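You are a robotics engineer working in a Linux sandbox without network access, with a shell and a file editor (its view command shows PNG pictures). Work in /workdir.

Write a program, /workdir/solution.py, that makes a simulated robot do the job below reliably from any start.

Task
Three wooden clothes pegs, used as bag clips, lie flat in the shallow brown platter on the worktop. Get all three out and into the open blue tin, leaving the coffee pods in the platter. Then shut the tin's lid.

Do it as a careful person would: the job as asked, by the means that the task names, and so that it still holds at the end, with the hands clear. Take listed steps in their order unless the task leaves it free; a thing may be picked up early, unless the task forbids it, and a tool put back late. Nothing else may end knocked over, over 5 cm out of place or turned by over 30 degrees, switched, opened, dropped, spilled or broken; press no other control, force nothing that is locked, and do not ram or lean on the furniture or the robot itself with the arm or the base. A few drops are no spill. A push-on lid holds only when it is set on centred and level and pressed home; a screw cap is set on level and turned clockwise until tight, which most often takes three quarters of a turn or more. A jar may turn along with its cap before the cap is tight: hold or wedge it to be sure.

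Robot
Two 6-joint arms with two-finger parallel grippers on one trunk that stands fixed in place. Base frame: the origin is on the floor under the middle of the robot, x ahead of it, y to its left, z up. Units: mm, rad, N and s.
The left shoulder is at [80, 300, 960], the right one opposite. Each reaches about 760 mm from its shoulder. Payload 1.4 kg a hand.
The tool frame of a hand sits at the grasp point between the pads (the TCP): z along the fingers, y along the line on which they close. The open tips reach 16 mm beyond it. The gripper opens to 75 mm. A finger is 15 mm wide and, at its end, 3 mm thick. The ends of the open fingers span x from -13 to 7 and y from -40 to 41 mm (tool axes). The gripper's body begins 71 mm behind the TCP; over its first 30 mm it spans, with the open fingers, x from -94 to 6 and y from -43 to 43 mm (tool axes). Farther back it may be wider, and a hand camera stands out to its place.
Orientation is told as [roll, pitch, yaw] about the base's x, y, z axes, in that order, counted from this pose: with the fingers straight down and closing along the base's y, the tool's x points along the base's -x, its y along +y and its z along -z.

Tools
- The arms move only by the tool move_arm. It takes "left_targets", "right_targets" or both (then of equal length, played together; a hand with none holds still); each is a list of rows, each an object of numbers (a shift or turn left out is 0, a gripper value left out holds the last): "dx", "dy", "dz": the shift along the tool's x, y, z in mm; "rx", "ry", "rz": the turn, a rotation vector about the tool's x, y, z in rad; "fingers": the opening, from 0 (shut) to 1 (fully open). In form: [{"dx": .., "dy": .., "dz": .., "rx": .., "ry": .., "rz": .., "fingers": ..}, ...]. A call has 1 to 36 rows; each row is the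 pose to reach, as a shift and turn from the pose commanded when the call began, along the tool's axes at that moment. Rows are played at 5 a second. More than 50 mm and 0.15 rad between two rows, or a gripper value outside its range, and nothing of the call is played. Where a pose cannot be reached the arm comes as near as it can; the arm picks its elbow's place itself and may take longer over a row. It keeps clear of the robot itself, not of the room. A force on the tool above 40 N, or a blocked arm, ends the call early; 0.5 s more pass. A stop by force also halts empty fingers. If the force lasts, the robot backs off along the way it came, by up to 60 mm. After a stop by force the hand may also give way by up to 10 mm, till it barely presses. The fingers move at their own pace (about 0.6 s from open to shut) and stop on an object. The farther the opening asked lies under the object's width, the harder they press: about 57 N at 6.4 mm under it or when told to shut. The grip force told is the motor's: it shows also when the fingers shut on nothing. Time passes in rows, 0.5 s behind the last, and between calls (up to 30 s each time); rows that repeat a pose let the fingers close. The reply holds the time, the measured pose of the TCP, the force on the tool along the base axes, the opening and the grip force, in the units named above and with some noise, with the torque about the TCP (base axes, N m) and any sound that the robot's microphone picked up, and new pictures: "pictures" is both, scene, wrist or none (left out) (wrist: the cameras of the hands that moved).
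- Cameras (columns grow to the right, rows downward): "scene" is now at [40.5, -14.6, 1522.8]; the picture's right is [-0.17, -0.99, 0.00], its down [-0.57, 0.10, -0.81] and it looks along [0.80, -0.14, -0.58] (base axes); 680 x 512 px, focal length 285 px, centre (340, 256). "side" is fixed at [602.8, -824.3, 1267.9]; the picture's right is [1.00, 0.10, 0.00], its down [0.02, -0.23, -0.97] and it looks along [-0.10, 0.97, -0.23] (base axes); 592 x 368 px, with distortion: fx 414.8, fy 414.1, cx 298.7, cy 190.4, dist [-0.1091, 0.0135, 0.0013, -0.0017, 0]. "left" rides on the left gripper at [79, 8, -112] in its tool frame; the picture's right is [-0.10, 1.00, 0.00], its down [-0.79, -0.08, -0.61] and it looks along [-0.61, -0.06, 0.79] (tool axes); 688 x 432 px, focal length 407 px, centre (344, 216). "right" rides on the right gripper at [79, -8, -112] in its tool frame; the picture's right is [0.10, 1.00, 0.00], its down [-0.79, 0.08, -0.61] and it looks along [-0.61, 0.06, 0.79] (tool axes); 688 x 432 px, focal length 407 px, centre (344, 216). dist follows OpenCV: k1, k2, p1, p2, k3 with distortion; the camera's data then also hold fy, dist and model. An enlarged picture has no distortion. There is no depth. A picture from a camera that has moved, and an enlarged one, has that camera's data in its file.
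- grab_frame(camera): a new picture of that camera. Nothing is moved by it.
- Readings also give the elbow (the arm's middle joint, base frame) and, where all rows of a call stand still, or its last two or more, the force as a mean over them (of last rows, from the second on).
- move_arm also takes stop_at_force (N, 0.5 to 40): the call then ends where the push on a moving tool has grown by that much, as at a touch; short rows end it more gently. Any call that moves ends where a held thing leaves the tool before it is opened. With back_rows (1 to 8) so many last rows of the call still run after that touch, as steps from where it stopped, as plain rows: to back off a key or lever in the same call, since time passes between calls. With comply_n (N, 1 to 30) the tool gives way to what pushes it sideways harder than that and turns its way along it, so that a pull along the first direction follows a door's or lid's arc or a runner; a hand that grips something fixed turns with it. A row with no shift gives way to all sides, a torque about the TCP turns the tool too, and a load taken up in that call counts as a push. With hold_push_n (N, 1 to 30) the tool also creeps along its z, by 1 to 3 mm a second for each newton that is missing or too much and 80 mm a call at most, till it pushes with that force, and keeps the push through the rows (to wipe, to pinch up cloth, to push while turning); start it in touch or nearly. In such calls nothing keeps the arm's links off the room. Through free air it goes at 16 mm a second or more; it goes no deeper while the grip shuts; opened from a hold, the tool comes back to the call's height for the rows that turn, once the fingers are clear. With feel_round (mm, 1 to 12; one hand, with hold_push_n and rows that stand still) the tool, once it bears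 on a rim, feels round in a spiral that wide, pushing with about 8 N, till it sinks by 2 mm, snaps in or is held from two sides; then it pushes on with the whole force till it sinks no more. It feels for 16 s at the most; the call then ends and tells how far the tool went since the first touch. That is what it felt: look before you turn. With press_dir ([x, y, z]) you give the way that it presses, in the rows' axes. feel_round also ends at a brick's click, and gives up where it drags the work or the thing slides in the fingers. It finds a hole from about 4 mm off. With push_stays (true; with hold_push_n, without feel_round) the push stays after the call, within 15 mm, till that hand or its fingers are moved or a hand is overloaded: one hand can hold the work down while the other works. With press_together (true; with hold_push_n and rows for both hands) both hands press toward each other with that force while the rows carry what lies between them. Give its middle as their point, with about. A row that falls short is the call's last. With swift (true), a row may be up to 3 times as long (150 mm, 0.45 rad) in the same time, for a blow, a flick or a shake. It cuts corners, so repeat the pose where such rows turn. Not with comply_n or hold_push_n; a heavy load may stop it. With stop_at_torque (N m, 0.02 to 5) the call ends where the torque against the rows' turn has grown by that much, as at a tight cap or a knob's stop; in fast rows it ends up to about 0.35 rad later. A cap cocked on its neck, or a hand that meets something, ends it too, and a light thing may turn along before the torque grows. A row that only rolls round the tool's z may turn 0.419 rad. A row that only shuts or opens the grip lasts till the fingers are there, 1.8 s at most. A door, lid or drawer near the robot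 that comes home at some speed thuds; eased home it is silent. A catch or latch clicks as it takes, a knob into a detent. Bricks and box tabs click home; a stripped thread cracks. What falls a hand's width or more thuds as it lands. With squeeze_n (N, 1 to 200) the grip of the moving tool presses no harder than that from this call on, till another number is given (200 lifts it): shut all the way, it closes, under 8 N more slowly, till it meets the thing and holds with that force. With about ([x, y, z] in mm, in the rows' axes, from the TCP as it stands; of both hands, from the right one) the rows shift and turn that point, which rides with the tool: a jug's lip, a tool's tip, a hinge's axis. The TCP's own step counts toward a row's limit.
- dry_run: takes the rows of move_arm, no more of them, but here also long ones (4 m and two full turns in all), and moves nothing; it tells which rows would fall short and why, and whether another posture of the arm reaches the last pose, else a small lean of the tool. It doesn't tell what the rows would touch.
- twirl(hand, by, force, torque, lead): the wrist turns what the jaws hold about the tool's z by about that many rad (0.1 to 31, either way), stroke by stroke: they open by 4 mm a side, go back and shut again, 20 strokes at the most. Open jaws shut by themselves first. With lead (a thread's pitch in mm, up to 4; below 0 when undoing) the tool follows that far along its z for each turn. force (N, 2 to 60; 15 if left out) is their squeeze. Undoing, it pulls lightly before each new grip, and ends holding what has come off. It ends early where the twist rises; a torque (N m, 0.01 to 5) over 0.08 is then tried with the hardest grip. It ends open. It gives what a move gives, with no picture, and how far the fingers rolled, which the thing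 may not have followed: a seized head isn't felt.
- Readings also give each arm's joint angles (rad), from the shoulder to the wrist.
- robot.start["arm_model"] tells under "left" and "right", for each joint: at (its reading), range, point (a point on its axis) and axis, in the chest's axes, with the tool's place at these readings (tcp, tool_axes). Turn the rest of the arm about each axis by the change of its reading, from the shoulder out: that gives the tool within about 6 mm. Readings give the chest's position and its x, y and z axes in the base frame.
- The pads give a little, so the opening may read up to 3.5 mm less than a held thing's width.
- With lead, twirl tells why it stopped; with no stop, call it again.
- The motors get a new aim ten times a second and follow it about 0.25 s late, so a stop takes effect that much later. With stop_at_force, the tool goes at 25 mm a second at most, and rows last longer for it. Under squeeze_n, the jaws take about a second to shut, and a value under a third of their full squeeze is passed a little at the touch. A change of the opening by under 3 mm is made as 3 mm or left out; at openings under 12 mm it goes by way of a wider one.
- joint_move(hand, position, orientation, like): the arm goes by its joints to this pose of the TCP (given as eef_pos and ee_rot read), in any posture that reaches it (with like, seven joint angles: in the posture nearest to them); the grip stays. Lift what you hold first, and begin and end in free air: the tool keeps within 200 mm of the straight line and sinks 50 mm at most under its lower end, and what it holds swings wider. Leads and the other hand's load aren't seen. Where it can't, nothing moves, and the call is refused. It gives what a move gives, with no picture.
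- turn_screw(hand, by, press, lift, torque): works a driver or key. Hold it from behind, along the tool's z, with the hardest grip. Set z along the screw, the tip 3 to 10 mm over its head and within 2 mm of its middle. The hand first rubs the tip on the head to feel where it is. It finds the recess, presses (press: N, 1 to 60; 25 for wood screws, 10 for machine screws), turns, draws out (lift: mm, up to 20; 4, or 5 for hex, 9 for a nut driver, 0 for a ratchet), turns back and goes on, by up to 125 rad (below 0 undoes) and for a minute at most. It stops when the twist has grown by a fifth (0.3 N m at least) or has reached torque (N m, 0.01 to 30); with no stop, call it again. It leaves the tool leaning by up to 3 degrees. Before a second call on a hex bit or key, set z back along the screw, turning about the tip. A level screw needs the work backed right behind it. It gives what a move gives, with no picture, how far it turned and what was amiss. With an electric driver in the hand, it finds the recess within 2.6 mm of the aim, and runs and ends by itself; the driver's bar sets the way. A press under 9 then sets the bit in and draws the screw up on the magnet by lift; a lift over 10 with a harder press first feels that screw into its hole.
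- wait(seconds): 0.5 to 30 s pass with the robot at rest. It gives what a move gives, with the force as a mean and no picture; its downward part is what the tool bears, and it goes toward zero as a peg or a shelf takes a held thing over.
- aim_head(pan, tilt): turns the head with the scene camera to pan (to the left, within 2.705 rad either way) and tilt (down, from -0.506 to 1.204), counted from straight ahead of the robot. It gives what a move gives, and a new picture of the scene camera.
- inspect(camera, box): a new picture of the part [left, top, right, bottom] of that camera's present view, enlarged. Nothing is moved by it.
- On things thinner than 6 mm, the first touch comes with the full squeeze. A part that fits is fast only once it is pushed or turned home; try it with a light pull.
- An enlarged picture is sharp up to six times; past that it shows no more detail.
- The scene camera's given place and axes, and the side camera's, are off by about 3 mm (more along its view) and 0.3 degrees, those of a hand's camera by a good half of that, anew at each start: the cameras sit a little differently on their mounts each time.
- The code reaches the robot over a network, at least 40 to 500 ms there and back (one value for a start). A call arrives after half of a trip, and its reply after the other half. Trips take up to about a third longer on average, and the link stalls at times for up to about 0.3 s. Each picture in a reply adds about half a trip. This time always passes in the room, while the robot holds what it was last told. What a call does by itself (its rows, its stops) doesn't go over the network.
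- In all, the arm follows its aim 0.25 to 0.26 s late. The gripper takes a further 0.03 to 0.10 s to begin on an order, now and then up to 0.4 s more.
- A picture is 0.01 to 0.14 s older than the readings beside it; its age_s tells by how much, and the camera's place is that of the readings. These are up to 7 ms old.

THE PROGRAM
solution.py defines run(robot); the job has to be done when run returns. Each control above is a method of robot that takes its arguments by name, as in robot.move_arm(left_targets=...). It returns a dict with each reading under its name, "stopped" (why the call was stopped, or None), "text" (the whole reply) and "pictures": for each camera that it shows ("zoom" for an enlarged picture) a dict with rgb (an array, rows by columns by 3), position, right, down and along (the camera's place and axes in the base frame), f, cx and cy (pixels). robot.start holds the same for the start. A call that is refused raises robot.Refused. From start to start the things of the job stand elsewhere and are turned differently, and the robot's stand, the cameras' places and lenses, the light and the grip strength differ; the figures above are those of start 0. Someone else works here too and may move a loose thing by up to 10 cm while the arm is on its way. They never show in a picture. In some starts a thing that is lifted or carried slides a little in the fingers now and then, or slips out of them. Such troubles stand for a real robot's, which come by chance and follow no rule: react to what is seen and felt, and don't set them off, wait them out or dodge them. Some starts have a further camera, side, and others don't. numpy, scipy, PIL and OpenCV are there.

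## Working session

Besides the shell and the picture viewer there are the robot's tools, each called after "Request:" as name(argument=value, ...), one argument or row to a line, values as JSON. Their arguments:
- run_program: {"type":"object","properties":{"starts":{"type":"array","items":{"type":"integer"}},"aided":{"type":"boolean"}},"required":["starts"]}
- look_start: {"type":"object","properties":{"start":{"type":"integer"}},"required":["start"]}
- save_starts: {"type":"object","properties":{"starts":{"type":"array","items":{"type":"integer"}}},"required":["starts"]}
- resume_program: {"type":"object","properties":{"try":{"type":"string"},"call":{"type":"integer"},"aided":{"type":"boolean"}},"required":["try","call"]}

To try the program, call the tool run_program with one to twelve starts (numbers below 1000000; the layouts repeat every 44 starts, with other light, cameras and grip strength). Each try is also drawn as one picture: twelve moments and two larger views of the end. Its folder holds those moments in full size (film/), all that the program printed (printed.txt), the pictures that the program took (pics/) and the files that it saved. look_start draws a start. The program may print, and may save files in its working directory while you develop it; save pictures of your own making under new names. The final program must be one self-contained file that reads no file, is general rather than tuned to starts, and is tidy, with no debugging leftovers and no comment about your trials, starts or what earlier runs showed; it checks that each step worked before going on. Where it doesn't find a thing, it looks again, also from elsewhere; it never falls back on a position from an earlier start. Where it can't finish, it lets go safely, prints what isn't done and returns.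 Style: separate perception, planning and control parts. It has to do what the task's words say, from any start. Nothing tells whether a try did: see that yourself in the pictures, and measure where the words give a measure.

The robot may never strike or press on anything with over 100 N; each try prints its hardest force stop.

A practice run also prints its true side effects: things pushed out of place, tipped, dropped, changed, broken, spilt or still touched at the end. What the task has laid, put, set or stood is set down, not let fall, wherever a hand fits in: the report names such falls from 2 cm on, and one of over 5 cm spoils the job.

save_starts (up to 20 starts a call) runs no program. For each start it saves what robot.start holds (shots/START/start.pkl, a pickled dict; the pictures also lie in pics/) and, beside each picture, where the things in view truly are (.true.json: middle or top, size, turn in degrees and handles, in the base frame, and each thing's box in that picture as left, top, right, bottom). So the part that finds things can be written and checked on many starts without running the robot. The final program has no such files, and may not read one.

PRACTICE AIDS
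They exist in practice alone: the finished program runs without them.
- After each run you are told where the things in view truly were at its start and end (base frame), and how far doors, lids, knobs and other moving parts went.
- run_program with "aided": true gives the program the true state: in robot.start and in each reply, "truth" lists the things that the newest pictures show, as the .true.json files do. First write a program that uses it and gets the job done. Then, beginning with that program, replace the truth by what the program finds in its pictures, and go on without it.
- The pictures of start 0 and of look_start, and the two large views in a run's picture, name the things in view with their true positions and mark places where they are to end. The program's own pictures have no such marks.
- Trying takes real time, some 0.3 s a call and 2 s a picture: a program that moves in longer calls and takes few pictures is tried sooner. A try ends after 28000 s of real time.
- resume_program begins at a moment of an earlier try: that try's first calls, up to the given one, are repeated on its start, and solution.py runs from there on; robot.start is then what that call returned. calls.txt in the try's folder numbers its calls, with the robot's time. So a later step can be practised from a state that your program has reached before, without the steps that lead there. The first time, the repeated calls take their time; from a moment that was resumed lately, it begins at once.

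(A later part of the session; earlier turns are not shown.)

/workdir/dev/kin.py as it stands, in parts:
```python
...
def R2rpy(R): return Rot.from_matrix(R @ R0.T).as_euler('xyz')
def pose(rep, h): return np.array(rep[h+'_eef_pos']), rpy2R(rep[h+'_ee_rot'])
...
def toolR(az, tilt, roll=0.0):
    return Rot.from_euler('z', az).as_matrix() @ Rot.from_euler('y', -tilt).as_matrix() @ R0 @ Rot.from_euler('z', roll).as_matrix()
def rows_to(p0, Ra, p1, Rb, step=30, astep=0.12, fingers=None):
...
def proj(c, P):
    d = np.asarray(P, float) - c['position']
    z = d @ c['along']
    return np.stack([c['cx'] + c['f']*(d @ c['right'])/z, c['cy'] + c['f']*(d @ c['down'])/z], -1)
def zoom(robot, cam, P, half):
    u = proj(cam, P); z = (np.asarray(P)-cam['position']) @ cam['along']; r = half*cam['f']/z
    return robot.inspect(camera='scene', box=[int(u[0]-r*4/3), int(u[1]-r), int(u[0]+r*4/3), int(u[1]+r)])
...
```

```bash
cd /workdir; cat >> dev/kin.py <<'E'
class Kin:
    def __init__(self, start, hand):
        m = start['arm_model'][hand]
        pts = np.array(m['point']) + start['chest position']; axes = np.array(m['axis']); q = m['at']
        tcp = np.array(m['tcp']) + start['chest position']; R = np.array(m['tool_axes']).T
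        self.base = np.r_[pts[0][:2], pts[1][2]]
        self.a = np.linalg.norm(pts[1][:2]-pts[0][:2])
        self.L1 = np.linalg.norm(pts[3]-pts[1]); self.L2 = np.linalg.norm(pts[4]-pts[3])
        W = pts[6] + axes[6]*((pts[5]-pts[6])@axes[6])
        self.L3 = np.linalg.norm(W-pts[4]); self.w = R.T@(W-tcp)
        bend = np.arccos((pts[3]-pts[1])@(pts[4]-pts[3])/self.L1/self.L2)
        self.crank = q[3]-bend
    def ik(self, p, R):
        W = p + R@self.w - self.base
        az = np.arctan2(W[1], W[0]); M = Rot.from_euler('z', -az).as_matrix()@R
        psi = np.arcsin(M[1,2]); th = np.arctan2(M[0,2], -M[2,2]); u = np.array([np.cos(th),0,np.sin(th)])
        roll = np.arctan2(M[:,1]@u, -M[:,0]@u)
        r = np.hypot(W[0],W[1]) - self.a - self.L3*np.sin(th); h = W[2] + self.L3*np.cos(th)
        d = np.hypot(r,h); bend = np.arccos(np.clip((d*d-self.L1**2-self.L2**2)/2/self.L1/self.L2,-1,1))
        q2 = np.arctan2(r,h) - np.arctan2(self.L2*np.sin(bend), self.L1+self.L2*np.cos(bend)); q3 = bend+self.crank
        return np.array([az,q2,q3,np.pi-th-q2-q3,psi,roll]), self.L1+self.L2-d
class Arm:
    def __init__(self, robot, h):
        self.robot, self.h = robot, h; self.kin = Kin(robot.start, h); self.rep = robot.start
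        self.cp, self.cR = pose(robot.start, h)
    def show(self, tag=''):
        r, h = self.rep, self.h; p, R = pose(r, h)
        extra = [l for l in r['text'].split('\n') if not l.startswith(('left_','right_','time_s','chest','head', 'truth')) and 'joints allow' not in l]
        print(tag, 't', r['time_s'], 'p', p, 'err', p-self.cp, np.round(Rot.from_matrix(R@self.cR.T).as_rotvec()*57.3,1), 'F', r[h+'_force'], 'w', r[h+'_grip_width'], r['stopped'] or '', *extra)
    def jump(self, p, R, tag='jump'):
        self.rep = self.robot.joint_move(hand=self.h, position=list(map(float,p)), orientation=list(map(float,R2rpy(R))))
        self.cp, self.cR = np.array(p,float), R; self.show(tag)
    def go(self, p, R=None, tag='go', step=25, fingers=None, hold=0, **kw):
        R = self.cR if R is None else R
        rows = rows_to(self.cp, self.cR, p, R, step=step, astep=0.1, fingers=fingers); rows += rows[-1:]*hold
        self.rep = self.robot.move_arm(**{self.h+'_targets': rows}, **kw)
        self.cp, self.cR = np.array(p,float), R; self.show(tag); return self.rep
    def snap(self):
        r = self.robot.grab_frame(camera=self.h); c = r['pictures'][self.h]
        c['pose'] = pose(self.rep, self.h); c['q'] = self.rep[self.h+'_joint angles']; c['w'] = self.rep[self.h+'_grip_width']; c['truth'] = r.get('truth'); c['hand']=self.h
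        return c
def things(rep, name):
    t = rep['truth']
    if isinstance(t, dict): t = t.get('things', t)
    return [x for x in t if x['name'] == name]
E
cat dev/kin.py > solution.py; cat >> solution.py <<'E'
def run(robot):
    st = robot.start; S = {}
    print(type(st['truth']), str(st['truth'])[:300])
    cam = robot.aim_head(pan=0.0, tilt=0.85)['pictures']['scene']
    A = Arm(robot, 'right')
    A.go(A.cp+[-20,0,110])
    peg = np.array(sorted(things(st,'clothes peg'), key=lambda t:t['centre'][1])[1]['centre'])
    R = toolR(0, 0.65)
    A.jump(peg+[-150,-30,130], R)
    for i,d in enumerate([[-90,0,70],[-60,0,50],[-30,0,35]]):
        print(A.kin.ik(peg+d,R)); A.go(peg+d, fingers=0.5); S[f'p{i}'] = A.snap()
    S['z0'] = zoom(robot, cam, peg, 150)['pictures']['zoom']
    for z in range(31,-8,-3):
        A.go(peg+[-30,0,z], hold=2)
    S['p3'] = A.snap(); S['z1'] = zoom(robot, cam, peg, 150)['pictures']['zoom']
    for f in (3,5,8):
        A.jump(peg+[-30,0,50],R)
        A.go(peg+[-30,0,35])
        A.go(peg+[-30,0,-10], step=3, stop_at_force=f, tag=f'touch{f}')
        A.cp, A.cR = pose(A.rep,'right'); A.go(A.cp+[0,0,40])
    A.jump(peg+[-250,-200,130], R)
    B = Arm(robot, 'left')
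    B.go(B.cp+[-20,0,110])
    tin = things(st,'soda tin')[0]; lid = things(st,'soda tin lid')[0]
    c = np.array(tin['centre']); piv = np.array(lid['pivot']); back = piv-c; back[2]=0; back/=np.linalg.norm(back)
    az = np.arctan2(back[1],back[0])-np.pi/2
    R = toolR(az, 0.6)
    B.jump([330,270,1060], R); S['t0'] = B.snap()
    B.go([370,240,1150]); 
    arc = lambda a, off: piv + 72*(-back*np.cos(a)+np.array([0,0,np.sin(a)])) + off*(back*np.sin(a)+np.array([0,0,np.cos(a)])) - R[:,2]*16
    p = arc(np.radians(105), 35); print(B.kin.ik(np.r_[p[:2],1150],R))
    B.go(np.r_[p[:2],1150], fingers=0); B.go(p)
    for a in list(range(110,-11,-10)):
        B.go(arc(np.radians(a), 8), step=5, hold=2, tag=f'a{a}')
        r = zoom(robot, cam, c+[0,0,60], 140); S[f'l{a}'] = r['pictures']['zoom']
        print('    ', [(t['centre'], t.get('yaw'), t.get('tilt'), t.get('now')) for t in things(r,'soda tin')+things(r,'soda tin lid')])
    B.go(B.cp+[0,0,80])
    pickle.dump(S, open('ex.pkl','wb'))
E
```

```text
(no output)
```

Request:
run_program(
  starts=[3],
  aided=true,
)

```text
start 3: the program ran to its end; ended at 79 s after 71 calls; force stops 0; side effects: none; picture: runs/005_start3/film.png
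truly, at the start (base frame, mm): clothes peg middle [605.0, -55.0, 891.0], turned 0.0 degrees; soda tin middle [467.0, 142.0, 937.0], turned -48.0 degrees; clothes peg middle [602.0, -95.0, 891.0], turned 0.0 degrees; clothes peg middle [634.0, -148.0, 891.0], turned 8.0 degrees; soda tin lid middle [512.0, 182.0, 1040.0], turned to 105.0 degrees (shut 0.0, open 105.0); coffee maker switch middle [646.0, 310.0, 898.0], turned to -10.0 degrees (shut -10.0, open 10.0); cutlery drawer middle [600.0, -88.0, 728.0], slid to 0.0 (shut 0.0, open 368.0); baking cupboard door middle [425.0, 262.0, 494.0], turned to 0.0 degrees (shut 0.0, open 105.0); platter middle [660.0, -80.0, 899.0], turned 0.0 degrees; sink left door middle [425.0, -428.0, 494.0], turned to 0.0 degrees (shut 0.0, open 105.0); coffee jug middle [701.0, 362.0, 1010.0], turned 150.0 degrees; coffee pod middle [700.0, -100.0, 897.0], turned 0.0 degrees; coffee pod middle [671.0, -50.0, 897.0], turned 0.0 degrees; coffee pad middle [700.0, 500.0, 899.0], turned 0.0 degrees
truly, at the end (base frame, mm): clothes peg middle [605.0, -55.0, 891.0], turned 0.0 degrees; soda tin middle [467.0, 142.0, 937.0], turned -48.0 degrees; clothes peg middle [602.0, -95.0, 891.0], turned 0.0 degrees; clothes peg middle [634.0, -148.0, 891.0], turned 8.0 degrees; soda tin lid middle [512.0, 182.0, 1040.0], turned to 105.0 degrees (shut 0.0, open 105.0); platter middle [660.0, -80.0, 899.0], turned 0.0 degrees; coffee pod middle [700.0, -100.0, 897.0], turned 0.0 degrees; coffee pod middle [671.0, -50.0, 897.0], turned 0.0 degrees; coffee maker switch middle [646.0, 310.0, 898.0], turned to -10.0 degrees (shut -10.0, open 10.0); wooden board middle [760.0, -315.0, 887.0], turned -3.0 degrees; cutlery drawer middle [600.0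, -88.0, 728.0], slid to 0.0 (shut 0.0, open 368.0)
truly, parts that move: soda tin lid turns from 0 (shut) to 105 (open) degrees: 105 at the start, 105 to 105 on the way, 105 at the end; coffee maker switch turns from -10 (shut) to 10 (open) degrees: -10 at the start, -10 to -10 on the way, -10 at the end; cutlery drawer slides from 0 (shut) to 368 (open) mm: 0 at the start, 0 to 0 on the way, 0 at the end; baking cupboard door turns from 0 (shut) to 105 (open) degrees: 0 at the start, 0 to 0 on the way, 0 at the end; sink left door turns from 0 (shut) to 105 (open) degrees: 0 at the start, 0 to 0 on the way, 0 at the end; pod machine lid turns from 0 (shut) to 100 (open) degrees: -0 at the start, -0 to -0 on the way, -0 at the end
72.5  213.9 1076.4] err [-137.81   21.64   -2.32] [-0.1 -0.3  0. ] F [3.4, 1.9, 1.7] w 0.0 
     [([467.0, 142.0, 937.0], -48.0, 0, None), ([512.0, 182.0, 1040.0], None, None, 105.0)]
a90 t 56.5 p [ 362.9  206.4 1079.4] err [-138.12   22.33   -1.81] [-0.2 -0.5 -0. ] F [2.9, -0.2, 1.8] w 0.0 
     [([467.0, 142.0, 937.0], -48.0, 0, None), ([512.0, 182.0, 1040.0], None, None, 105.0)]
a80 t 58.5 p [ 353.   198.5 1079.4] err [-138.56   22.79   -2.1 ] [-0.  -0.1 -0.1] F [3.3, -0.6, 2.3] w 0.0 
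     [([467.0, 142.0, 937.0], -48.0, 0, None), ([512.0, 182.0, 1040.0], None, None, 105.0)]
a70 t 60.5 p [ 341.7  190.4 1076.1] err [-140.49   22.94   -3.5 ] [-0.   0.1 -0.1] F [2.9, 1.0, 3.0] w 0.0 
     [([467.0, 142.0, 937.0], -48.0, 0, None), ([512.0, 182.0, 1040.0], None, None, 105.0)]
a60 t 62.5 p [ 332.8  182.5 1072.8] err [-140.42   22.96   -2.76] [-0.   0.1 -0.1] F [3.0, -0.3, 3.0] w 0.0 
     [([467.0, 142.0, 937.0], -48.0, 0, None), ([512.0, 182.0, 1040.0], None, None, 105.0)]
a50 t 64.5 p [ 324.9  175.  1067. ] err [-140.01   22.79   -2.5 ] [-0.   0.1 -0.1] F [3.5, 0.4, 2.9] w 0.0 
     [([467.0, 142.0, 937.0], -48.0, 0, None), ([512.0, 182.0, 1040.0], None, None, 105.0)]
a40 t 66.5 p [ 317.5  168.  1059. ] err [-140.02   22.32   -2.61] [ 0.1  0.1 -0. ] F [2.2, 0.3, 2.5] w 0.0 
     [([467.0, 142.0, 937.0], -48.0, 0, None), ([512.0, 182.0, 1040.0], None, None, 105.0)]
a30 t 68.5 p [ 310.6  162.5 1048.8] err [-140.67   22.33   -3.33] [ 0.1  0.1 -0. ] F [2.5, -0.4, 2.4] w 0.0 
     [([467.0, 142.0, 937.0], -48.0, 0, None), ([512.0, 182.0, 1040.0], None, None, 105.0)]
a20 t 70.5 p [ 306.8  158.  1038.9] err [-139.54   22.18   -2.45] [ 0.1  0.  -0.1] F [2.3, -0.1, 2.6] w 0.0 
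     [([467.0, 142.0, 937.0], -48.0, 0, None), ([512.0, 182.0, 1040.0], None, None, 105.0)]
a10 t 72.5 p [ 303.4  155.5 1026.6] err [-139.5    22.72   -2.99] [ 0.1  0.1 -0. ] F [2.6, 0.5, 1.6] w 0.0 
     [([467.0, 142.0, 937.0], -48.0, 0, None), ([512.0, 182.0, 1040.0], None, None, 105.0)]
a0 t 74.5 p [ 301.2  153.4 1014.7] err [-139.83   22.26   -2.51] [ 0.2  0.  -0.1] F [2.6, -0.1, 1.7] w 0.0 
     [([467.0, 142.0, 937.0], -48.0, 0, None), ([512.0, 182.0, 1040.0], None, None, 105.0)]
a-10 t 76.5 p [ 301.3  153.2 1003.3] err [-139.51   22.26   -1.28] [ 0.2  0.  -0.1] F [2.9, -0.3, 1.8] w 0.0 
     [([467.0, 142.0, 937.0], -48.0, 0, None), ([512.0, 182.0, 1040.0], None, None, 105.0)]
go t 78.5 p [ 298.8  151.9 1080.2] err [-142.01   20.96   -4.38] [-0.2 -0.5 -0.1] F [-2.6, 2.0, -6.6] w 0.0
```

```bash
cd /workdir; head -48 runs/005_start3/printed.txt | cut -c1-330
```

```text
<class 'list'> [{'name': 'clothes peg', 'centre': [605.0, -55.0, 891.0], 'size': [72.0, 12.0, 10.0], 'yaw': 0.0, 'tilt': 0, 'foot_top_z': [886.0, 896.0]}, {'name': 'soda tin', 'centre': [467.0, 142.0, 937.0], 'size': [95.0, 85.0, 115.0], 'yaw': -48.0, 'tilt': 0, 'foot_top_z': [880.0, 995.0]}, {'name': 'clothes peg
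go t 3.1 p [ 285.9 -300.2  990.8] err [-0.6  0.2 -3.9] [0.  0.7 0. ] F [-0.2, 0.5, -2.3] w 75.0 
jump t 4.3 p [ 451.6 -125.6 1023. ] err [-0.4 -0.6  2. ] [ 0.2 -0.3  0.1] F [-6.7, -4.3, -3.7] w 75.0 
(array([ 0.49,  0.49,  1.37,  0.69, -0.29,  0.4 ]), np.float64(79.61535127534569))
go t 5.8 p [507.6 -95.5 961.9] err [-4.4 -0.5  0.9] [-0.   0.1  0.1] F [-6.7, -3.4, -1.3] w 38.1 
(array([ 0.46,  0.61,  1.26,  0.67, -0.27,  0.37]), np.float64(66.22661182089104))
go t 7.2 p [537.7 -95.1 942.6] err [-4.3 -0.1  1.6] [-0.2 -0.2  0.1] F [-9.1, -5.0, -1.7] w 38.1 
(array([ 0.43,  0.74,  1.11,  0.69, -0.26,  0.35]), np.float64(48.44662378582012))
go t 8.6 p [568.8 -94.9 930.4] err [-3.2  0.1  4.4] [ 0.1 -0.7 -0.1] F [-8.5, -3.9, -2.8] w 38.1 
go t 10.5 p [569.4 -94.9 928.7] err [-2.6  0.1  6.7] [ 0.1 -0.6 -0.2] F [-2.2, 0.2, 0.8] w 38.1 
go t 11.8 p [570.7 -94.4 928. ] err [-1.3  0.6  9. ] [ 0.2 -0.7 -0.1] F [-3.2, -0.2, 2.2] w 38.1 
go t 13.1 p [570.8 -94.1 924.1] err [-1.2  0.9  8.1] [ 0.2 -0.7 -0.1] F [-2.3, -1.2, 1.3] w 38.1 
go t 14.4 p [571.7 -94.1 920.9] err [-0.3  0.9  7.9] [ 0.2 -0.7 -0.1] F [-1.8, 0.5, 1.1] w 38.1 
go t 15.7 p [571.8 -94.2 918.5] err [-0.2  0.8  8.5] [ 0.2 -0.7 -0.1] F [0.6, 0.2, 1.3] w 38.1 
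go t 17.0 p [572.1 -94.3 914.8] err [0.1 0.7 7.8] [ 0.2 -0.7 -0.1] F [-1.4, -0.2, 2.6] w 38.1 
go t 18.3 p [572.7 -93.8 913. ] err [0.7 1.2 9. ] [ 0.2 -0.7 -0.1] F [-0.6, 0.3, 1.0] w 38.1 
go t 19.6 p [572.7 -94.3 908.9] err [0.7 0.7 7.9] [ 0.2 -0.7 -0. ] F [1.1, 1.0, 1.3] w 38.1 
go t 20.9 p [573.1 -94.1 907.2] err [1.1 0.9 9.2] [ 0.2 -0.7 -0.1] F [0.2, 0.2, 2.2] w 38.1 
go t 22.2 p [573.2 -94.2 906.9] err [ 1.2  0.8 11.9] [ 0.2 -0.9 -0.1] F [1.8, 0.9, 4.4] w 37.9 
go t 23.5 p [573.3 -94.1 906.8] err [ 1.3  0.9 14.8] [ 0.2 -0.9 -0.1] F [2.2, 2.9, 6.2] w 37.9 
go t 24.8 p [573.2 -93.7 906.6] err [ 1.2  1.3 17.6] [ 0.2 -0.9 -0.1] F [3.8, 3.0, 7.4] w 37.9 
go t 26.1 p [573.2 -93.6 906.4] err [ 1.2  1.4 20.4] [ 0.2 -1.  -0.1] F [3.6, 1.9, 8.2] w 37.9 
jump t 27.7 p [570.9 -95.5 940.5] err [-1.1 -0.5 -0.5] [-0.2  0.1 -0.1] F [-0.4, 0.5, -0.3] w 38.1 
go t 28.6 p [571.9 -95.  929.5] err [-0.1  0.   3.5] [-0.1 -0.2 -0.1] F [2.6, 1.4, 2.2] w 38.1 
touch3 t 29.8 p [570.9 -95.2 926.7] err [-1.1 -0.2 45.7] [-0.2 -0.1 -0.1] F [-0.8, -0.3, -1.3] w 38.1 stopped in row 2 (right hand): the force on the tool changed by as much as was asked; the commanded pose now lies on the row's line, as far along as the tool got stopped in row 2 (right hand): the force on the tool changed by as
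go t 31.0 p [570.5 -95.6 971.2] err [-0.4 -0.4  4.5] [ 0.1 -0.2 -0.1] F [-11.3, -5.0, -3.5] w 38.1 
jump t 32.0 p [571.9 -94.8 943.5] err [-0.1  0.2  2.5] [-0.2 -0.2 -0.1] F [2.4, 2.2, 2.3] w 38.1 
go t 32.9 p [572.2 -94.1 929. ] err [0.2 0.9 3. ] [-0.2 -0.2 -0.1] F [1.9, 0.9, 2.0] w 38.1 
touch5 t 34.2 p [570.7 -95.4 924. ] err [-1.3 -0.4 43. ] [-0.2  0.1 -0.1] F [-3.3, -1.3, -1.7] w 38.1 stopped in row 3 (right hand): the force on the tool changed by as much as was asked; the commanded pose now lies on the row's line, as far along as the tool got stopped in row 3 (right hand): the force on the tool changed by as
go t 35.3 p [571.9 -95.  968.5] err [1.2 0.4 4.5] [ 0.2 -0.6 -0.1] F [-5.6, -2.3, -2.1] w 38.1 
jump t 36.3 p [571.7 -94.9 942.2] err [-0.3  0.1  1.2] [-0.3  0.1 -0.1] F [-2.0, -0.2, 0.1] w 38.1 
go t 37.2 p [573.  -94.8 929.3] err [1.  0.2 3.3] [-0.1 -0.3 -0.2] F [-0.4, 0.8, 1.2] w 38.1 
touch8 t 40.2 p [572.3 -94.6 907.5] err [ 0.3  0.4 26.5] [ 0.1 -0.5 -0. ] F [-7.1, -4.6, -2.6] w 38.1 stopped in row 11 (right hand): the force on the tool changed by as much as was asked; the commanded pose now lies on the row's line, as far along as the tool got stopped in row 11 (right hand): the force on the tool changed by 
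go t 41.3 p [572.2 -95.5 942.5] err [-0.1 -0.9 -5. ] [-0.2  0.5 -0.1] F [-4.1, -1.5, -3.1] w 38.1 
jump t 42.9 p [ 355.1 -295.  1021.3] err [3.1 0.  0.3] [-0.1  0.2 -0.1] F [3.9, 0.7, 3.2] w 38.1 
go t 44.6 p [282.  300.3 994.8] err [ 0.2  0.3 -3. ] [0.  0.7 0.1] F [0.7, -0.7, -2.0] w 75.0 
jump t 45.8 p [ 328.5  270.3 1056.2] err [-1.5  0.3 -3.8] [0.  1.  0.1] F [2.5, -0.7, 1.6] w 75.0 
go t 47.8 p [ 370.1  241.  1148.5] err [ 0.1  1.  -1.5] [-0.3 -0.4 -0.1] F [-4.2, 0.1, -5.7] w 75.0 
(array([-0.1 ,  0.74,  0.24,  1.69, -0.39,  0.65]), np.float64(-52.49147615479876))
go t 48.9 p [ 391.6  237.  1147.5] err [-142.75   23.53   -2.5 ] [-0.  -0.3  0. ] F [-6.0, 0.1, -7.5] w 0.0  left hand out of reach, approached as far as the arm can: row 2 (row 2: joint 4 at its end (1 is at the shoulder); short by 24.0 mm and 0.0 rad)
go t 50.4 p [ 395.   236.8 1067.1] err [-139.35   23.33   -2.59] [-0.   0.1  0.1] F [4.4, 0.4, 3.4] w 0.0 
a110 t 52.5 p [ 380.3  222.9 1071.7] err [-138.82   22.86   -2.43] [-0.1 -0.  -0.1] F [3.8, 0.9, 2.6] w 0.0 
     [([467.0, 142.0, 937.0], -48.0, 0, None), ([512.0, 182.0, 1040.0], None, None, 105.0)]
a100 t 54.5 p [ 372.5  213.9 1076.4] err [-137.81   21.64   -2.32] [-0.1 -0.3  0. ] F [3.4, 1.9, 1.7] w 0.0 
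     [([467.0, 142.0, 937.0], -48.0, 0, None), ([512.0, 182.0, 1040.0], None, None, 105.0)]
a90 t 56.5 p [ 362.9  206.4 1079.4] err [-138.12   22.33   -1.81] [-0.2 -0.5 -0. ] F [2.9, -0.2, 1.8] w 0.0 
     [([467.0, 142.0, 937.0], -48.0, 0, None), ([512.0, 182.0, 1040.0], None, None, 105.0)]
a80 t 58.5 p [ 353.   198.5 1079.4] err [-138.56   22.79   -2.1 ] [-0.  -0.1 -0.1] F [3.3, -0.6, 2.3] w 0.0 
```

```bash
cd /workdir; python3 - <<'E'
import sys; sys.path.insert(0,'dev')
from kin import *
import cv2
from PIL import Image
S=pickle.load(open('runs/005_start3/ex.pkl','rb'))
ims=[]
for k in ['p0','p1','p3','t0']:
    c=S[k]; im=c['rgb'].copy()
    for ce,yaw in [([605,-55],0),([602,-95],0),([634,-148],8)]:
        a=np.radians(yaw); u=np.array([np.cos(a),np.sin(a),0]); v=np.array([-u[1],u[0],0])
        P=np.array([np.r_[ce,896]+s*36*u+t*6*v for s,t in [(1,1),(1,-1),(-1,-1),(-1,1)]])
        if k!='t0': cv2.polylines(im,[proj(c,P).astype(np.int32)],True,(0,255,0))
    a=np.radians(-48); u=np.array([np.cos(a),np.sin(a),0]); v=np.array([-u[1],u[0],0])
    P=np.array([np.r_[467,142,995]+s*47.5*u+t*42.5*v for s,t in [(1,1),(1,-1),(-1,-1),(-1,1)]])
    if k=='t0': cv2.polylines(im,[proj(c,P).astype(np.int32)],True,(0,255,0))
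    ims.append(im[::-1,::-1])
Image.fromarray(np.vstack([np.hstack(ims[:2]),np.hstack(ims[2:])])).save('/tmp/a.png')
E
```

```text
(no output)
```

View /tmp/a.png

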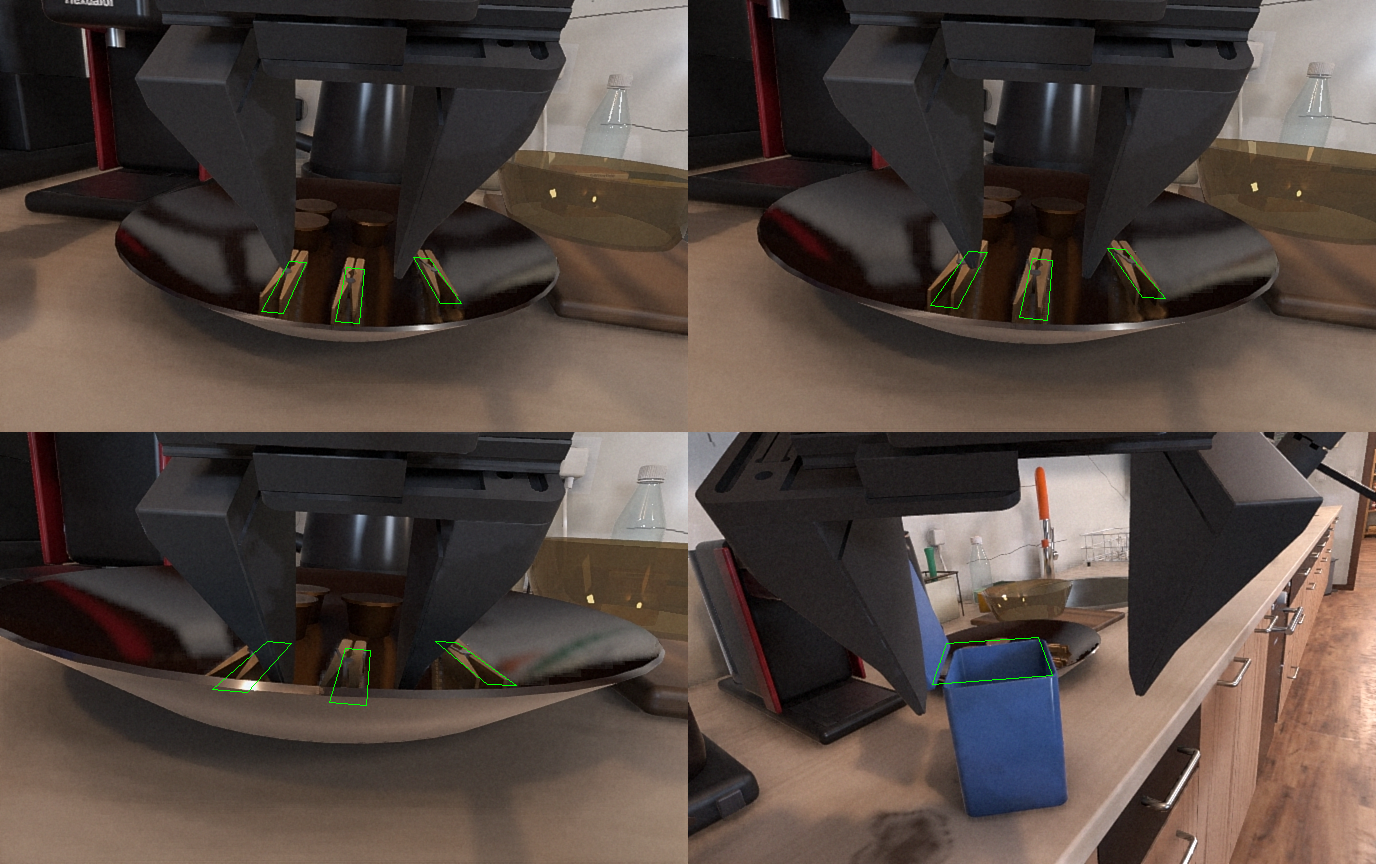

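```bash
cd /workdir; cat dev/kin.py > solution.py; cat >> solution.py <<'E'
def run(robot):
    import io, contextlib
    buf = io.StringIO()
    try:
        with contextlib.redirect_stdout(buf): main(robot)
    finally:
        open('log.txt','w').write(buf.getvalue())
def main(robot):
    st = robot.start; S = {}
    cam = robot.aim_head(pan=0.0, tilt=0.85)['pictures']['scene']
    B = Arm(robot, 'left')
    B.go(B.cp+[-20,0,110])
    tin = things(st,'soda tin')[0]; lid = things(st,'soda tin lid')[0]
    c = np.array(tin['centre']); piv = np.array(lid['pivot']); back = piv-c; back[2]=0; back/=np.linalg.norm(back)
    az = np.arctan2(back[1],back[0])-np.pi/2
    R = toolR(az, 0.6)
    B.jump([330,300,1060], R)
    arc = lambda a, off: piv + 72*(-back*np.cos(a)+np.array([0,0,np.sin(a)])) + off*(back*np.sin(a)+np.array([0,0,np.cos(a)])) - R[:,2]*16
    p = arc(np.radians(105), 45); print(B.kin.ik(p,R))
    B.go(p, fingers=0)
    def state():
        r = zoom(robot, cam, c+[0,0,60], 140)
        print('    ', [(t['centre'], t.get('yaw'), t.get('tilt'), t.get('now')) for t in things(r,'soda tin')+things(r,'soda tin lid')+things(r,'platter')])
    for a in list(range(110,-21,-10)):
        B.go(arc(np.radians(a), 8), step=5, hold=2, tag=f'a{a}'); state()
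    B.go(B.cp+[0,0,60])
    p = c+[0,0,45]-R[:,2]*16
    B.go(p-back*90+[0,0,70]); B.go(p-back*90)
    for d in (60,50,40,30):
        B.go(p-back*d, step=3, hold=2); state()
    B.go(p-back*90, step=4); state(); B.go(p-back*90+[0,0,100]); B.go([330,300,1100])
    A = Arm(robot, 'right'); A.go(A.cp+[-20,0,110])
    P = np.array(sorted(things(st,'clothes peg'), key=lambda t:t['centre'][1])[0]['centre'])+[26,68,0]; c = P
    d = np.array([-np.cos(0.75),-np.sin(0.75),0]); R = toolR(0.6, 0.5)
    p = P + d*112 - R[:,2]*16
    A.jump(p+[0,0,80], R); A.go(p+[0,0,50], fingers=0)
    for z in (20,10,0,-10): A.go(p+[0,0,z], step=4, hold=2); state()
    for k in (15,30,45,60): A.go(p+[-k*0.95,-k*0.3,-10], step=4, hold=2); state()
    A.go(A.cp+[0,0,80], step=10); state()
E
```

```text
(no output)
```

Request:
run_program(
  starts=[9,15],
  aided=true,
)

```text
start 9: the program ran to its end; ended at 77 s after 68 calls; force stops 0; side effects: none; picture: runs/006_start9/film.png
truly, at the start (base frame, mm): clothes peg middle [605.0, -105.0, 891.0], turned 0.0 degrees; soda tin middle [457.0, 84.0, 937.0], turned 0.0 degrees; clothes peg middle [602.0, -145.0, 891.0], turned 0.0 degrees; clothes peg middle [634.0, -198.0, 891.0], turned 8.0 degrees; soda tin lid middle [457.0, 145.0, 1040.0], turned to 105.0 degrees (shut 0.0, open 105.0); coffee maker switch middle [646.0, 260.0, 898.0], turned to -10.0 degrees (shut -10.0, open 10.0); cutlery drawer middle [600.0, -138.0, 728.0], slid to 0.0 (shut 0.0, open 368.0); platter middle [660.0, -130.0, 899.0], turned 0.0 degrees; coffee pod middle [671.0, -100.0, 897.0], turned 0.0 degrees; baking cupboard door middle [425.0, 212.0, 494.0], turned to 0.0 degrees (shut 0.0, open 105.0); coffee pod middle [700.0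, -150.0, 897.0], turned 0.0 degrees; coffee pad middle [700.0, 450.0, 899.0], turned 0.0 degrees; coffee jug middle [701.0, 312.0, 1010.0], turned 150.0 degrees; sink left door middle [425.0, -478.0, 494.0], turned to 0.0 degrees (shut 0.0, open 105.0)
truly, at the end (base frame, mm): clothes peg middle [605.0, -105.0, 891.0], turned 0.0 degrees; soda tin middle [468.0, 124.0, 937.0], turned -5.0 degrees; clothes peg middle [602.0, -145.0, 891.0], turned 0.0 degrees; clothes peg middle [618.0, -172.0, 891.0], turned 6.0 degrees; soda tin lid middle [468.0, 122.0, 1000.0], turned to -0.0 degrees (shut 0.0, open 105.0); platter middle [659.0, -130.0, 899.0], turned 0.0 degrees; coffee pod middle [699.0, -150.0, 897.0], turned 0.0 degrees; coffee pod middle [671.0, -100.0, 897.0], turned 0.0 degrees; coffee pod middle [717.0, -101.0, 897.0], turned 0.0 degrees; cutlery drawer middle [600.0, -138.0, 728.0], slid to 0.0 (shut 0.0, open 368.0); wooden board middle [760.0, -365.0, 887.0], turned -3.0 degrees; glass dish middle [800.0, -365.0, 925.0], turned 0.0 degrees; coffee maker switch middle [646.0, 260.0, 898.0], turned to -10.0 degrees (shut -10.0, open 10.0); coffee jug middle [701.0, 312.0, 1010.0], turned 150.0 degrees; coffee pad middle [700.0, 450.0, 899.0], turned 0.0 degrees; pod machine lid middle [777.0, 100.0, 1123.0], turned to -0.0 degrees (shut 0.0, open 100.0)
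truly, parts that move: soda tin lid turns from 0 (shut) to 105 (open) degrees: 105 at the start, -0 to 105 on the way, -0 at the end; coffee maker switch turns from -10 (shut) to 10 (open) degrees: -10 at the start, -10 to -10 on the way, -10 at the end; cutlery drawer slides from 0 (shut) to 368 (open) mm: 0 at the start, 0 to 0 on the way, 0 at the end; baking cupboard door turns from 0 (shut) to 105 (open) degrees: 0 at the start, 0 to 0 on the way, 0 at the end; sink left door turns from 0 (shut) to 105 (open) degrees: 0 at the start, 0 to 0 on the way, 0 at the end; pod machine lid turns from 0 (shut) to 100 (open) degrees: -0 at the start, -0 to -0 on the way, -0 at the end

start 15: the program crashed; ended at 75 s after 49 calls; force stops 0; side effects: none; picture: runs/006_start15/film.png
truly, at the start (base frame, mm): clothes peg middle [605.0, -5.0, 891.0], turned 0.0 degrees; soda tin middle [455.0, 190.0, 937.0], turned 9.0 degrees; clothes peg middle [602.0, -45.0, 891.0], turned 0.0 degrees; clothes peg middle [634.0, -98.0, 891.0], turned 8.0 degrees; soda tin lid middle [446.0, 250.0, 1040.0], turned to 105.0 degrees (shut 0.0, open 105.0); baking cupboard door middle [425.0, 312.0, 494.0], turned to 0.0 degrees (shut 0.0, open 105.0); sink left door middle [425.0, -378.0, 494.0], turned to 0.0 degrees (shut 0.0, open 105.0); cutlery drawer middle [600.0, -38.0, 728.0], slid to 0.0 (shut 0.0, open 368.0); coffee jug middle [701.0, 412.0, 1010.0], turned 150.0 degrees; platter middle [660.0, -30.0, 899.0], turned 0.0 degrees
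truly, at the end (base frame, mm): clothes peg middle [605.0, -5.0, 891.0], turned 0.0 degrees; soda tin middle [463.0, 221.0, 937.0], turned 4.0 degrees; clothes peg middle [602.0, -45.0, 891.0], turned 0.0 degrees; clothes peg middle [634.0, -98.0, 891.0], turned 8.0 degrees; soda tin lid middle [463.0, 219.0, 1000.0], turned to -0.0 degrees (shut 0.0, open 105.0); coffee maker switch middle [646.0, 360.0, 898.0], turned to -10.0 degrees (shut -10.0, open 10.0); coffee jug middle [701.0, 412.0, 1010.0], turned 150.0 degrees
truly, parts that move: soda tin lid turns from 0 (shut) to 105 (open) degrees: 105 at the start, -0 to 105 on the way, -0 at the end; baking cupboard door turns from 0 (shut) to 105 (open) degrees: 0 at the start, 0 to 0 on the way, 0 at the end; sink left door turns from 0 (shut) to 105 (open) degrees: 0 at the start, 0 to 0 on the way, 0 at the end; cutlery drawer slides from 0 (shut) to 368 (open) mm: 0 at the start, 0 to 0 on the way, 0 at the end; pod machine lid turns from 0 (shut) to 100 (open) degrees: -0 at the start, -0 to -0 on the way, -0 at the end; coffee maker switch turns from -10 (shut) to 10 (open) degrees: -10 at the start, -10 to -10 on the way, -10 at the end; pod coffee machine cup key slides from 0 (shut) to 3 (open) mm: -0 at the start, -0 to -0 on the way, -0 at the end
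Traceback (most recent call last):
  File "solution.py", line 84, in run
    with contextlib.redirect_stdout(buf): main(robot)
                                          ~~~~^^^^^^^
  File "solution.py", line 115, in main
    A.jump(p+[0,0,80], R); A.go(p+[0,0,50], fingers=0)
    ~~~~~~^^^^^^^^^^^^^^^
  File "solution.py", line 65, in jump
    self.rep = self.robot.joint_move(hand=self.h, position=list(map(float,p)), orientation=list(map(float,R2rpy(R))))
               ~~~~~~~~~~~~~~~~~~~~~^^^^^^^^^^^^^^^^^^^^^^^^^^^^^^^^^^^^^^^^^^^^^^^^^^^^^^^^^^^^^^^^^^^^^^^^^^^^^^^^^
Refused: it found no way there; nothing moved
```

```bash
cd /workdir; for d in $(ls -d runs/* | tail -2); do echo $d; tail -n +5 $d/log.txt | sed -E 's/\] \[[^]]*\] F/] F/; s/None, //g; s/, None//g; s/\.0([],])/\1/g; s/ t [0-9.]+//; s/ w [0-9.-]+//; s/ +/ /g' | cut -c1-200; done | head -75
```

```text
runs/006_start15
a110 p [ 433.7 265.7 1074.3] err [-0.33 1.38 0.17] F [-2.8, 1, -3.1] 
 [([455, 190, 937], 9, 0), ([446, 246, 1041], 99.3), ([660, -30, 899], 0, 0)]
a100 p [ 434.7 253.9 1079. ] err [-1.18 1.19 0.28] F [-2.1, 1.3, -3.8] 
 [([455, 190, 937], 9, 0), ([447, 241, 1042], 93.4), ([660, -30, 899], 0, 0)]
a90 p [ 436.8 241.6 1081.4] err [-1.02 1.12 0.19] F [-3.2, 2, -4.3] 
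 [([455, 190, 937], 9, 0), ([448, 236, 1043], 86.7), ([660, -30, 899], 0, 0)]
a80 p [ 438.8 229.7 1082. ] err [-1. 1.69 0.5 ] F [-2.6, 1.8, -2.3] 
 [([455, 190, 937], 9, 0), ([449, 230, 1042], 79.4), ([660, -30, 899], 0, 0)]
a70 p [ 440.7 217.3 1080. ] err [-1.07 1.61 0.4 ] F [-3, 2.4, -4.3] 
 [([455, 190, 937], 9, 0), ([450, 222, 1041], 69.0), ([660, -30, 899], 0, 0)]
a60 p [ 440.9 206.2 1076.2] err [-2.75 2.33 0.64] F [-2.8, 1.5, -2.9] 
 [([455, 190, 937], 9, 0), ([451, 214, 1038], 59.0), ([660, -30, 899], 0, 0)]
a50 p [ 442.3 194.6 1070.9] err [-3.09 1.67 1.4 ] F [-2.5, 1.5, -1.6] 
 [([455, 190, 937], 9, 0), ([452, 207, 1033], 48.4), ([660, -30, 899], 0, 0)]
a40 p [ 446. 184.9 1066.6] err [-0.94 1.71 4.99] F [-0.1, 1.1, 1.7] 
 [([455, 190, 937], 9, 0), ([453, 202, 1029], 39.9), ([660, -30, 899], 0, 0)]
a30 p [ 447. 176.3 1057.4] err [-1.25 1.35 5.27] F [0.4, 0.7, 1.5] 
 [([455, 190, 937], 9, 0), ([454, 197, 1022], 29.8), ([660, -30, 899], 0, 0)]
a20 p [ 447.7 169.3 1046.9] err [-1.58 0.83 5.55] F [-0.3, -0.2, 2.3] 
 [([455, 190, 937], 9, 0), ([455, 192, 1015], 19.6), ([660, -30, 899], 0, 0)]
a10 p [ 449.1 164.9 1035. ] err [-0.9 0.97 5.41] F [0, 0.7, 0.8] 
 [([455, 190, 937], 9, 0), ([455, 190, 1008], 9.5), ([660, -30, 899], 0, 0)]
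a0 p [ 450.6 162.7 1025.7] err [0.21 1.23 8.49] F [2.5, -0.9, 6.3] 
 [([456, 190, 937], 9, 0), ([456, 188, 1002], 2.2), ([660, -30, 899], 0, 0)]
a-10 p [ 453.2 162.3 1024.6] err [ 2.76 1.12 20.02] F [0.1, -1.1, 8.6] 
 [([459, 189, 937], 9, 0), ([459, 187, 1001], 1.9), ([660, -30, 899], 0, 0)]
a-20 p [ 460.2 160.7 1022.3] err [10.06 -2.36 30.2 ] F [-0.4, -0.6, 8.9] heard: click
 [([467, 186, 937], 10, 0), ([467, 185, 1000], -0.0), ([660, -30, 899], 0, 0)]
go p [ 449.5 164.7 1053.6] err [-0.64 1.64 1.5 ] F [-5.2, 2.7, -3.9] 
go p [ 459.5 99.9 1066.5] err [-0.72 0.2 1.29] F [-7.1, 5.8, -6.6] 
go p [461.5 98.8 991.8] err [ 1.28 -0.9 -3.41] F [5.4, -4.3, 3.3] 
go p [456.3 125.6 993.1] err [ 0.8 -3.73 -2.11] F [4.2, -3.8, 1.3] 
 [([463, 193, 937], 8, 0), ([464, 191, 1000], -0.0), ([660, -30, 899], 0, 0)]
go p [455.7 134.6 994. ] err [ 1.77 -4.6 -1.21] F [3.8, -3.6, 3] 
 [([463, 201, 937], 7, 0), ([464, 200, 1000], -0.0), ([660, -30, 899], 0, 0)]
go p [454.1 144.6 994.1] err [ 1.74 -4.48 -1.11] F [3.9, -2.8, 1.7] 
 [([463, 211, 937], 5, 0), ([464, 209, 1000], -0.0), ([660, -30, 899], 0, 0)]
go p [452.5 154.8 994.7] err [ 1.71 -4.15 -0.51] F [4, -3.4, 2.7] 
 [([463, 221, 937], 4, 0), ([463, 219, 1000], -0.0), ([660, -30, 899], 0, 0)]
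go p [459.6 101. 996.1] err [-0.62 1.3 0.89] F [-5.4, 5.2, -2.2] 
 [([463, 221, 937], 4, 0), ([463, 219, 1000], -0.0), ([660, -30, 899], 0, 0)]
go p [ 459.8 101. 1096.9] err [-0.42 1.3 1.69] F [-6.8, 5.7, -7.6] 
go p [ 331.3 298.2 1100.9] err [ 1.3 -1.8 0.9] F [2.2, -2.7, 4.2] 
go p [ 283.9 -300. 989.9] err [-1.2 -0.1 -4.4] F [-2, 0, -3.4] 
runs/006_start9
a110 p [ 446.9 164.5 1074.9] err [-1.07 3.36 0.77] F [-3.6, 3.5, -3.5] 
 [([457, 84, 937], 0, 0), ([457, 143, 1040], 103.2), ([660, -130, 899], 0, 0)]
a100 p [ 447.3 151.5 1079.9] err [-0.67 2.12 1.18] F [0.5, 0.5, 0.3] 
 [([457, 84, 937], 0, 0), ([457, 138, 1042], 96.3), ([660, -130, 899], 0, 0)]
a90 p [ 447.3 138.4 1082.6] err [-0.67 1.4 1.39] F [-4.5, 2.6, -3.1] 
 [([457, 84, 937], 0, 0), ([457, 132, 1043], 89.3), ([660, -130, 899], 0, 0)]
a80 p [ 447.3 126.6 1082.6] err [-0.67 2.22 1.1 ] F [-2.6, 3.1, -4.2] 
 [([457, 84, 937], 0, 0), ([457, 127, 1043], 82.2), ([660, -130, 899], 0, 0)]
a70 p [ 448.2 114.2 1081.6] err [0.23 2.31 2. ] F [-3, 3.5, -3.6] 
 [([457, 84, 937], 0, 0), ([457, 119, 1042], 72.7), ([660, -130, 899], 0, 0)]
a60 p [ 446.6 102.5 1077.8] err [-1.37 2.57 2.24] F [-3.1, 2.9, -2.7] 
 [([457, 84, 937], 0, 0), ([457, 110, 1039], 61.5), ([660, -130, 899], 0, 0)]
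a50 p [ 446.2 92.4 1071.7] err [-1.77 3.55 2.2 ] F [-2.9, 2.8, -2] 
 [([457, 84, 937], 0, 0), ([457, 103, 1034], 50.8), ([660, -130, 899], 0, 0)]
a40 p [ 447. 81.8 1066.5] err [-0.97 2.81 4.89] F [-1.3, 1.6, 1.1] 
 [([457, 84, 937], 0, 0), ([457, 96, 1029], 40.1), ([660, -130, 899], 0, 0)]
a30 p [ 447. 72.2 1056.7] err [-0.97 1.55 4.57] F [0.2, 1, 0.6] 
 [([457, 84, 937], 0, 0), ([457, 90, 1021], 27.7), ([660, -130, 899], 0, 0)]
a20 p [ 447.3 65.9 1047.1] err [-0.67 1.82 5.75] F [0.6, 0.6, 2.3] 
 [([457, 84, 937], 0, 0), ([457, 86, 1014], 17.5), ([660, -130, 899], 0, 0)]
a10 p [ 447.8 61.3 1035.1] err [-0.17 1.82 5.51] F [0.8, -0.2, 1.6] 
 [([457, 84, 937], 0, 0), ([457, 83, 1005], 5.9), ([660, -130, 899], 0, 0)]
a0 p [ 448. 59.4 1028.5] err [ 0.03 2.4 11.29] F [2.9, -1, 6.2] heard: click
 [([457, 84, 937], 0, 0), ([457, 83, 1000], -0.0), ([660, -130, 899], 0, 0)]
a-10 p [ 448.8 58.9 1027.9] err [ 0.83 2.2 23.32] F [0.9, -0.1, 9] 
 [([458, 83, 937], 0, 0), ([458, 82, 1000], -0.0), ([660, -130, 899], 0, 0)]
a-20 p [ 451.2 58.3 1027.2] err [ 3.23 -0.31 35.1 ] F [-1.6, 0.8, 12.3] 
 [([461, 82, 937], 0, 0), ([461, 80, 1000], -0.0), ([660, -130, 899], 0, 0)]
go p [ 448.3 60.3 1054.2] err [0.33 1.69 2.1 ] F [-5.2, 4.7, -4.7] 
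```

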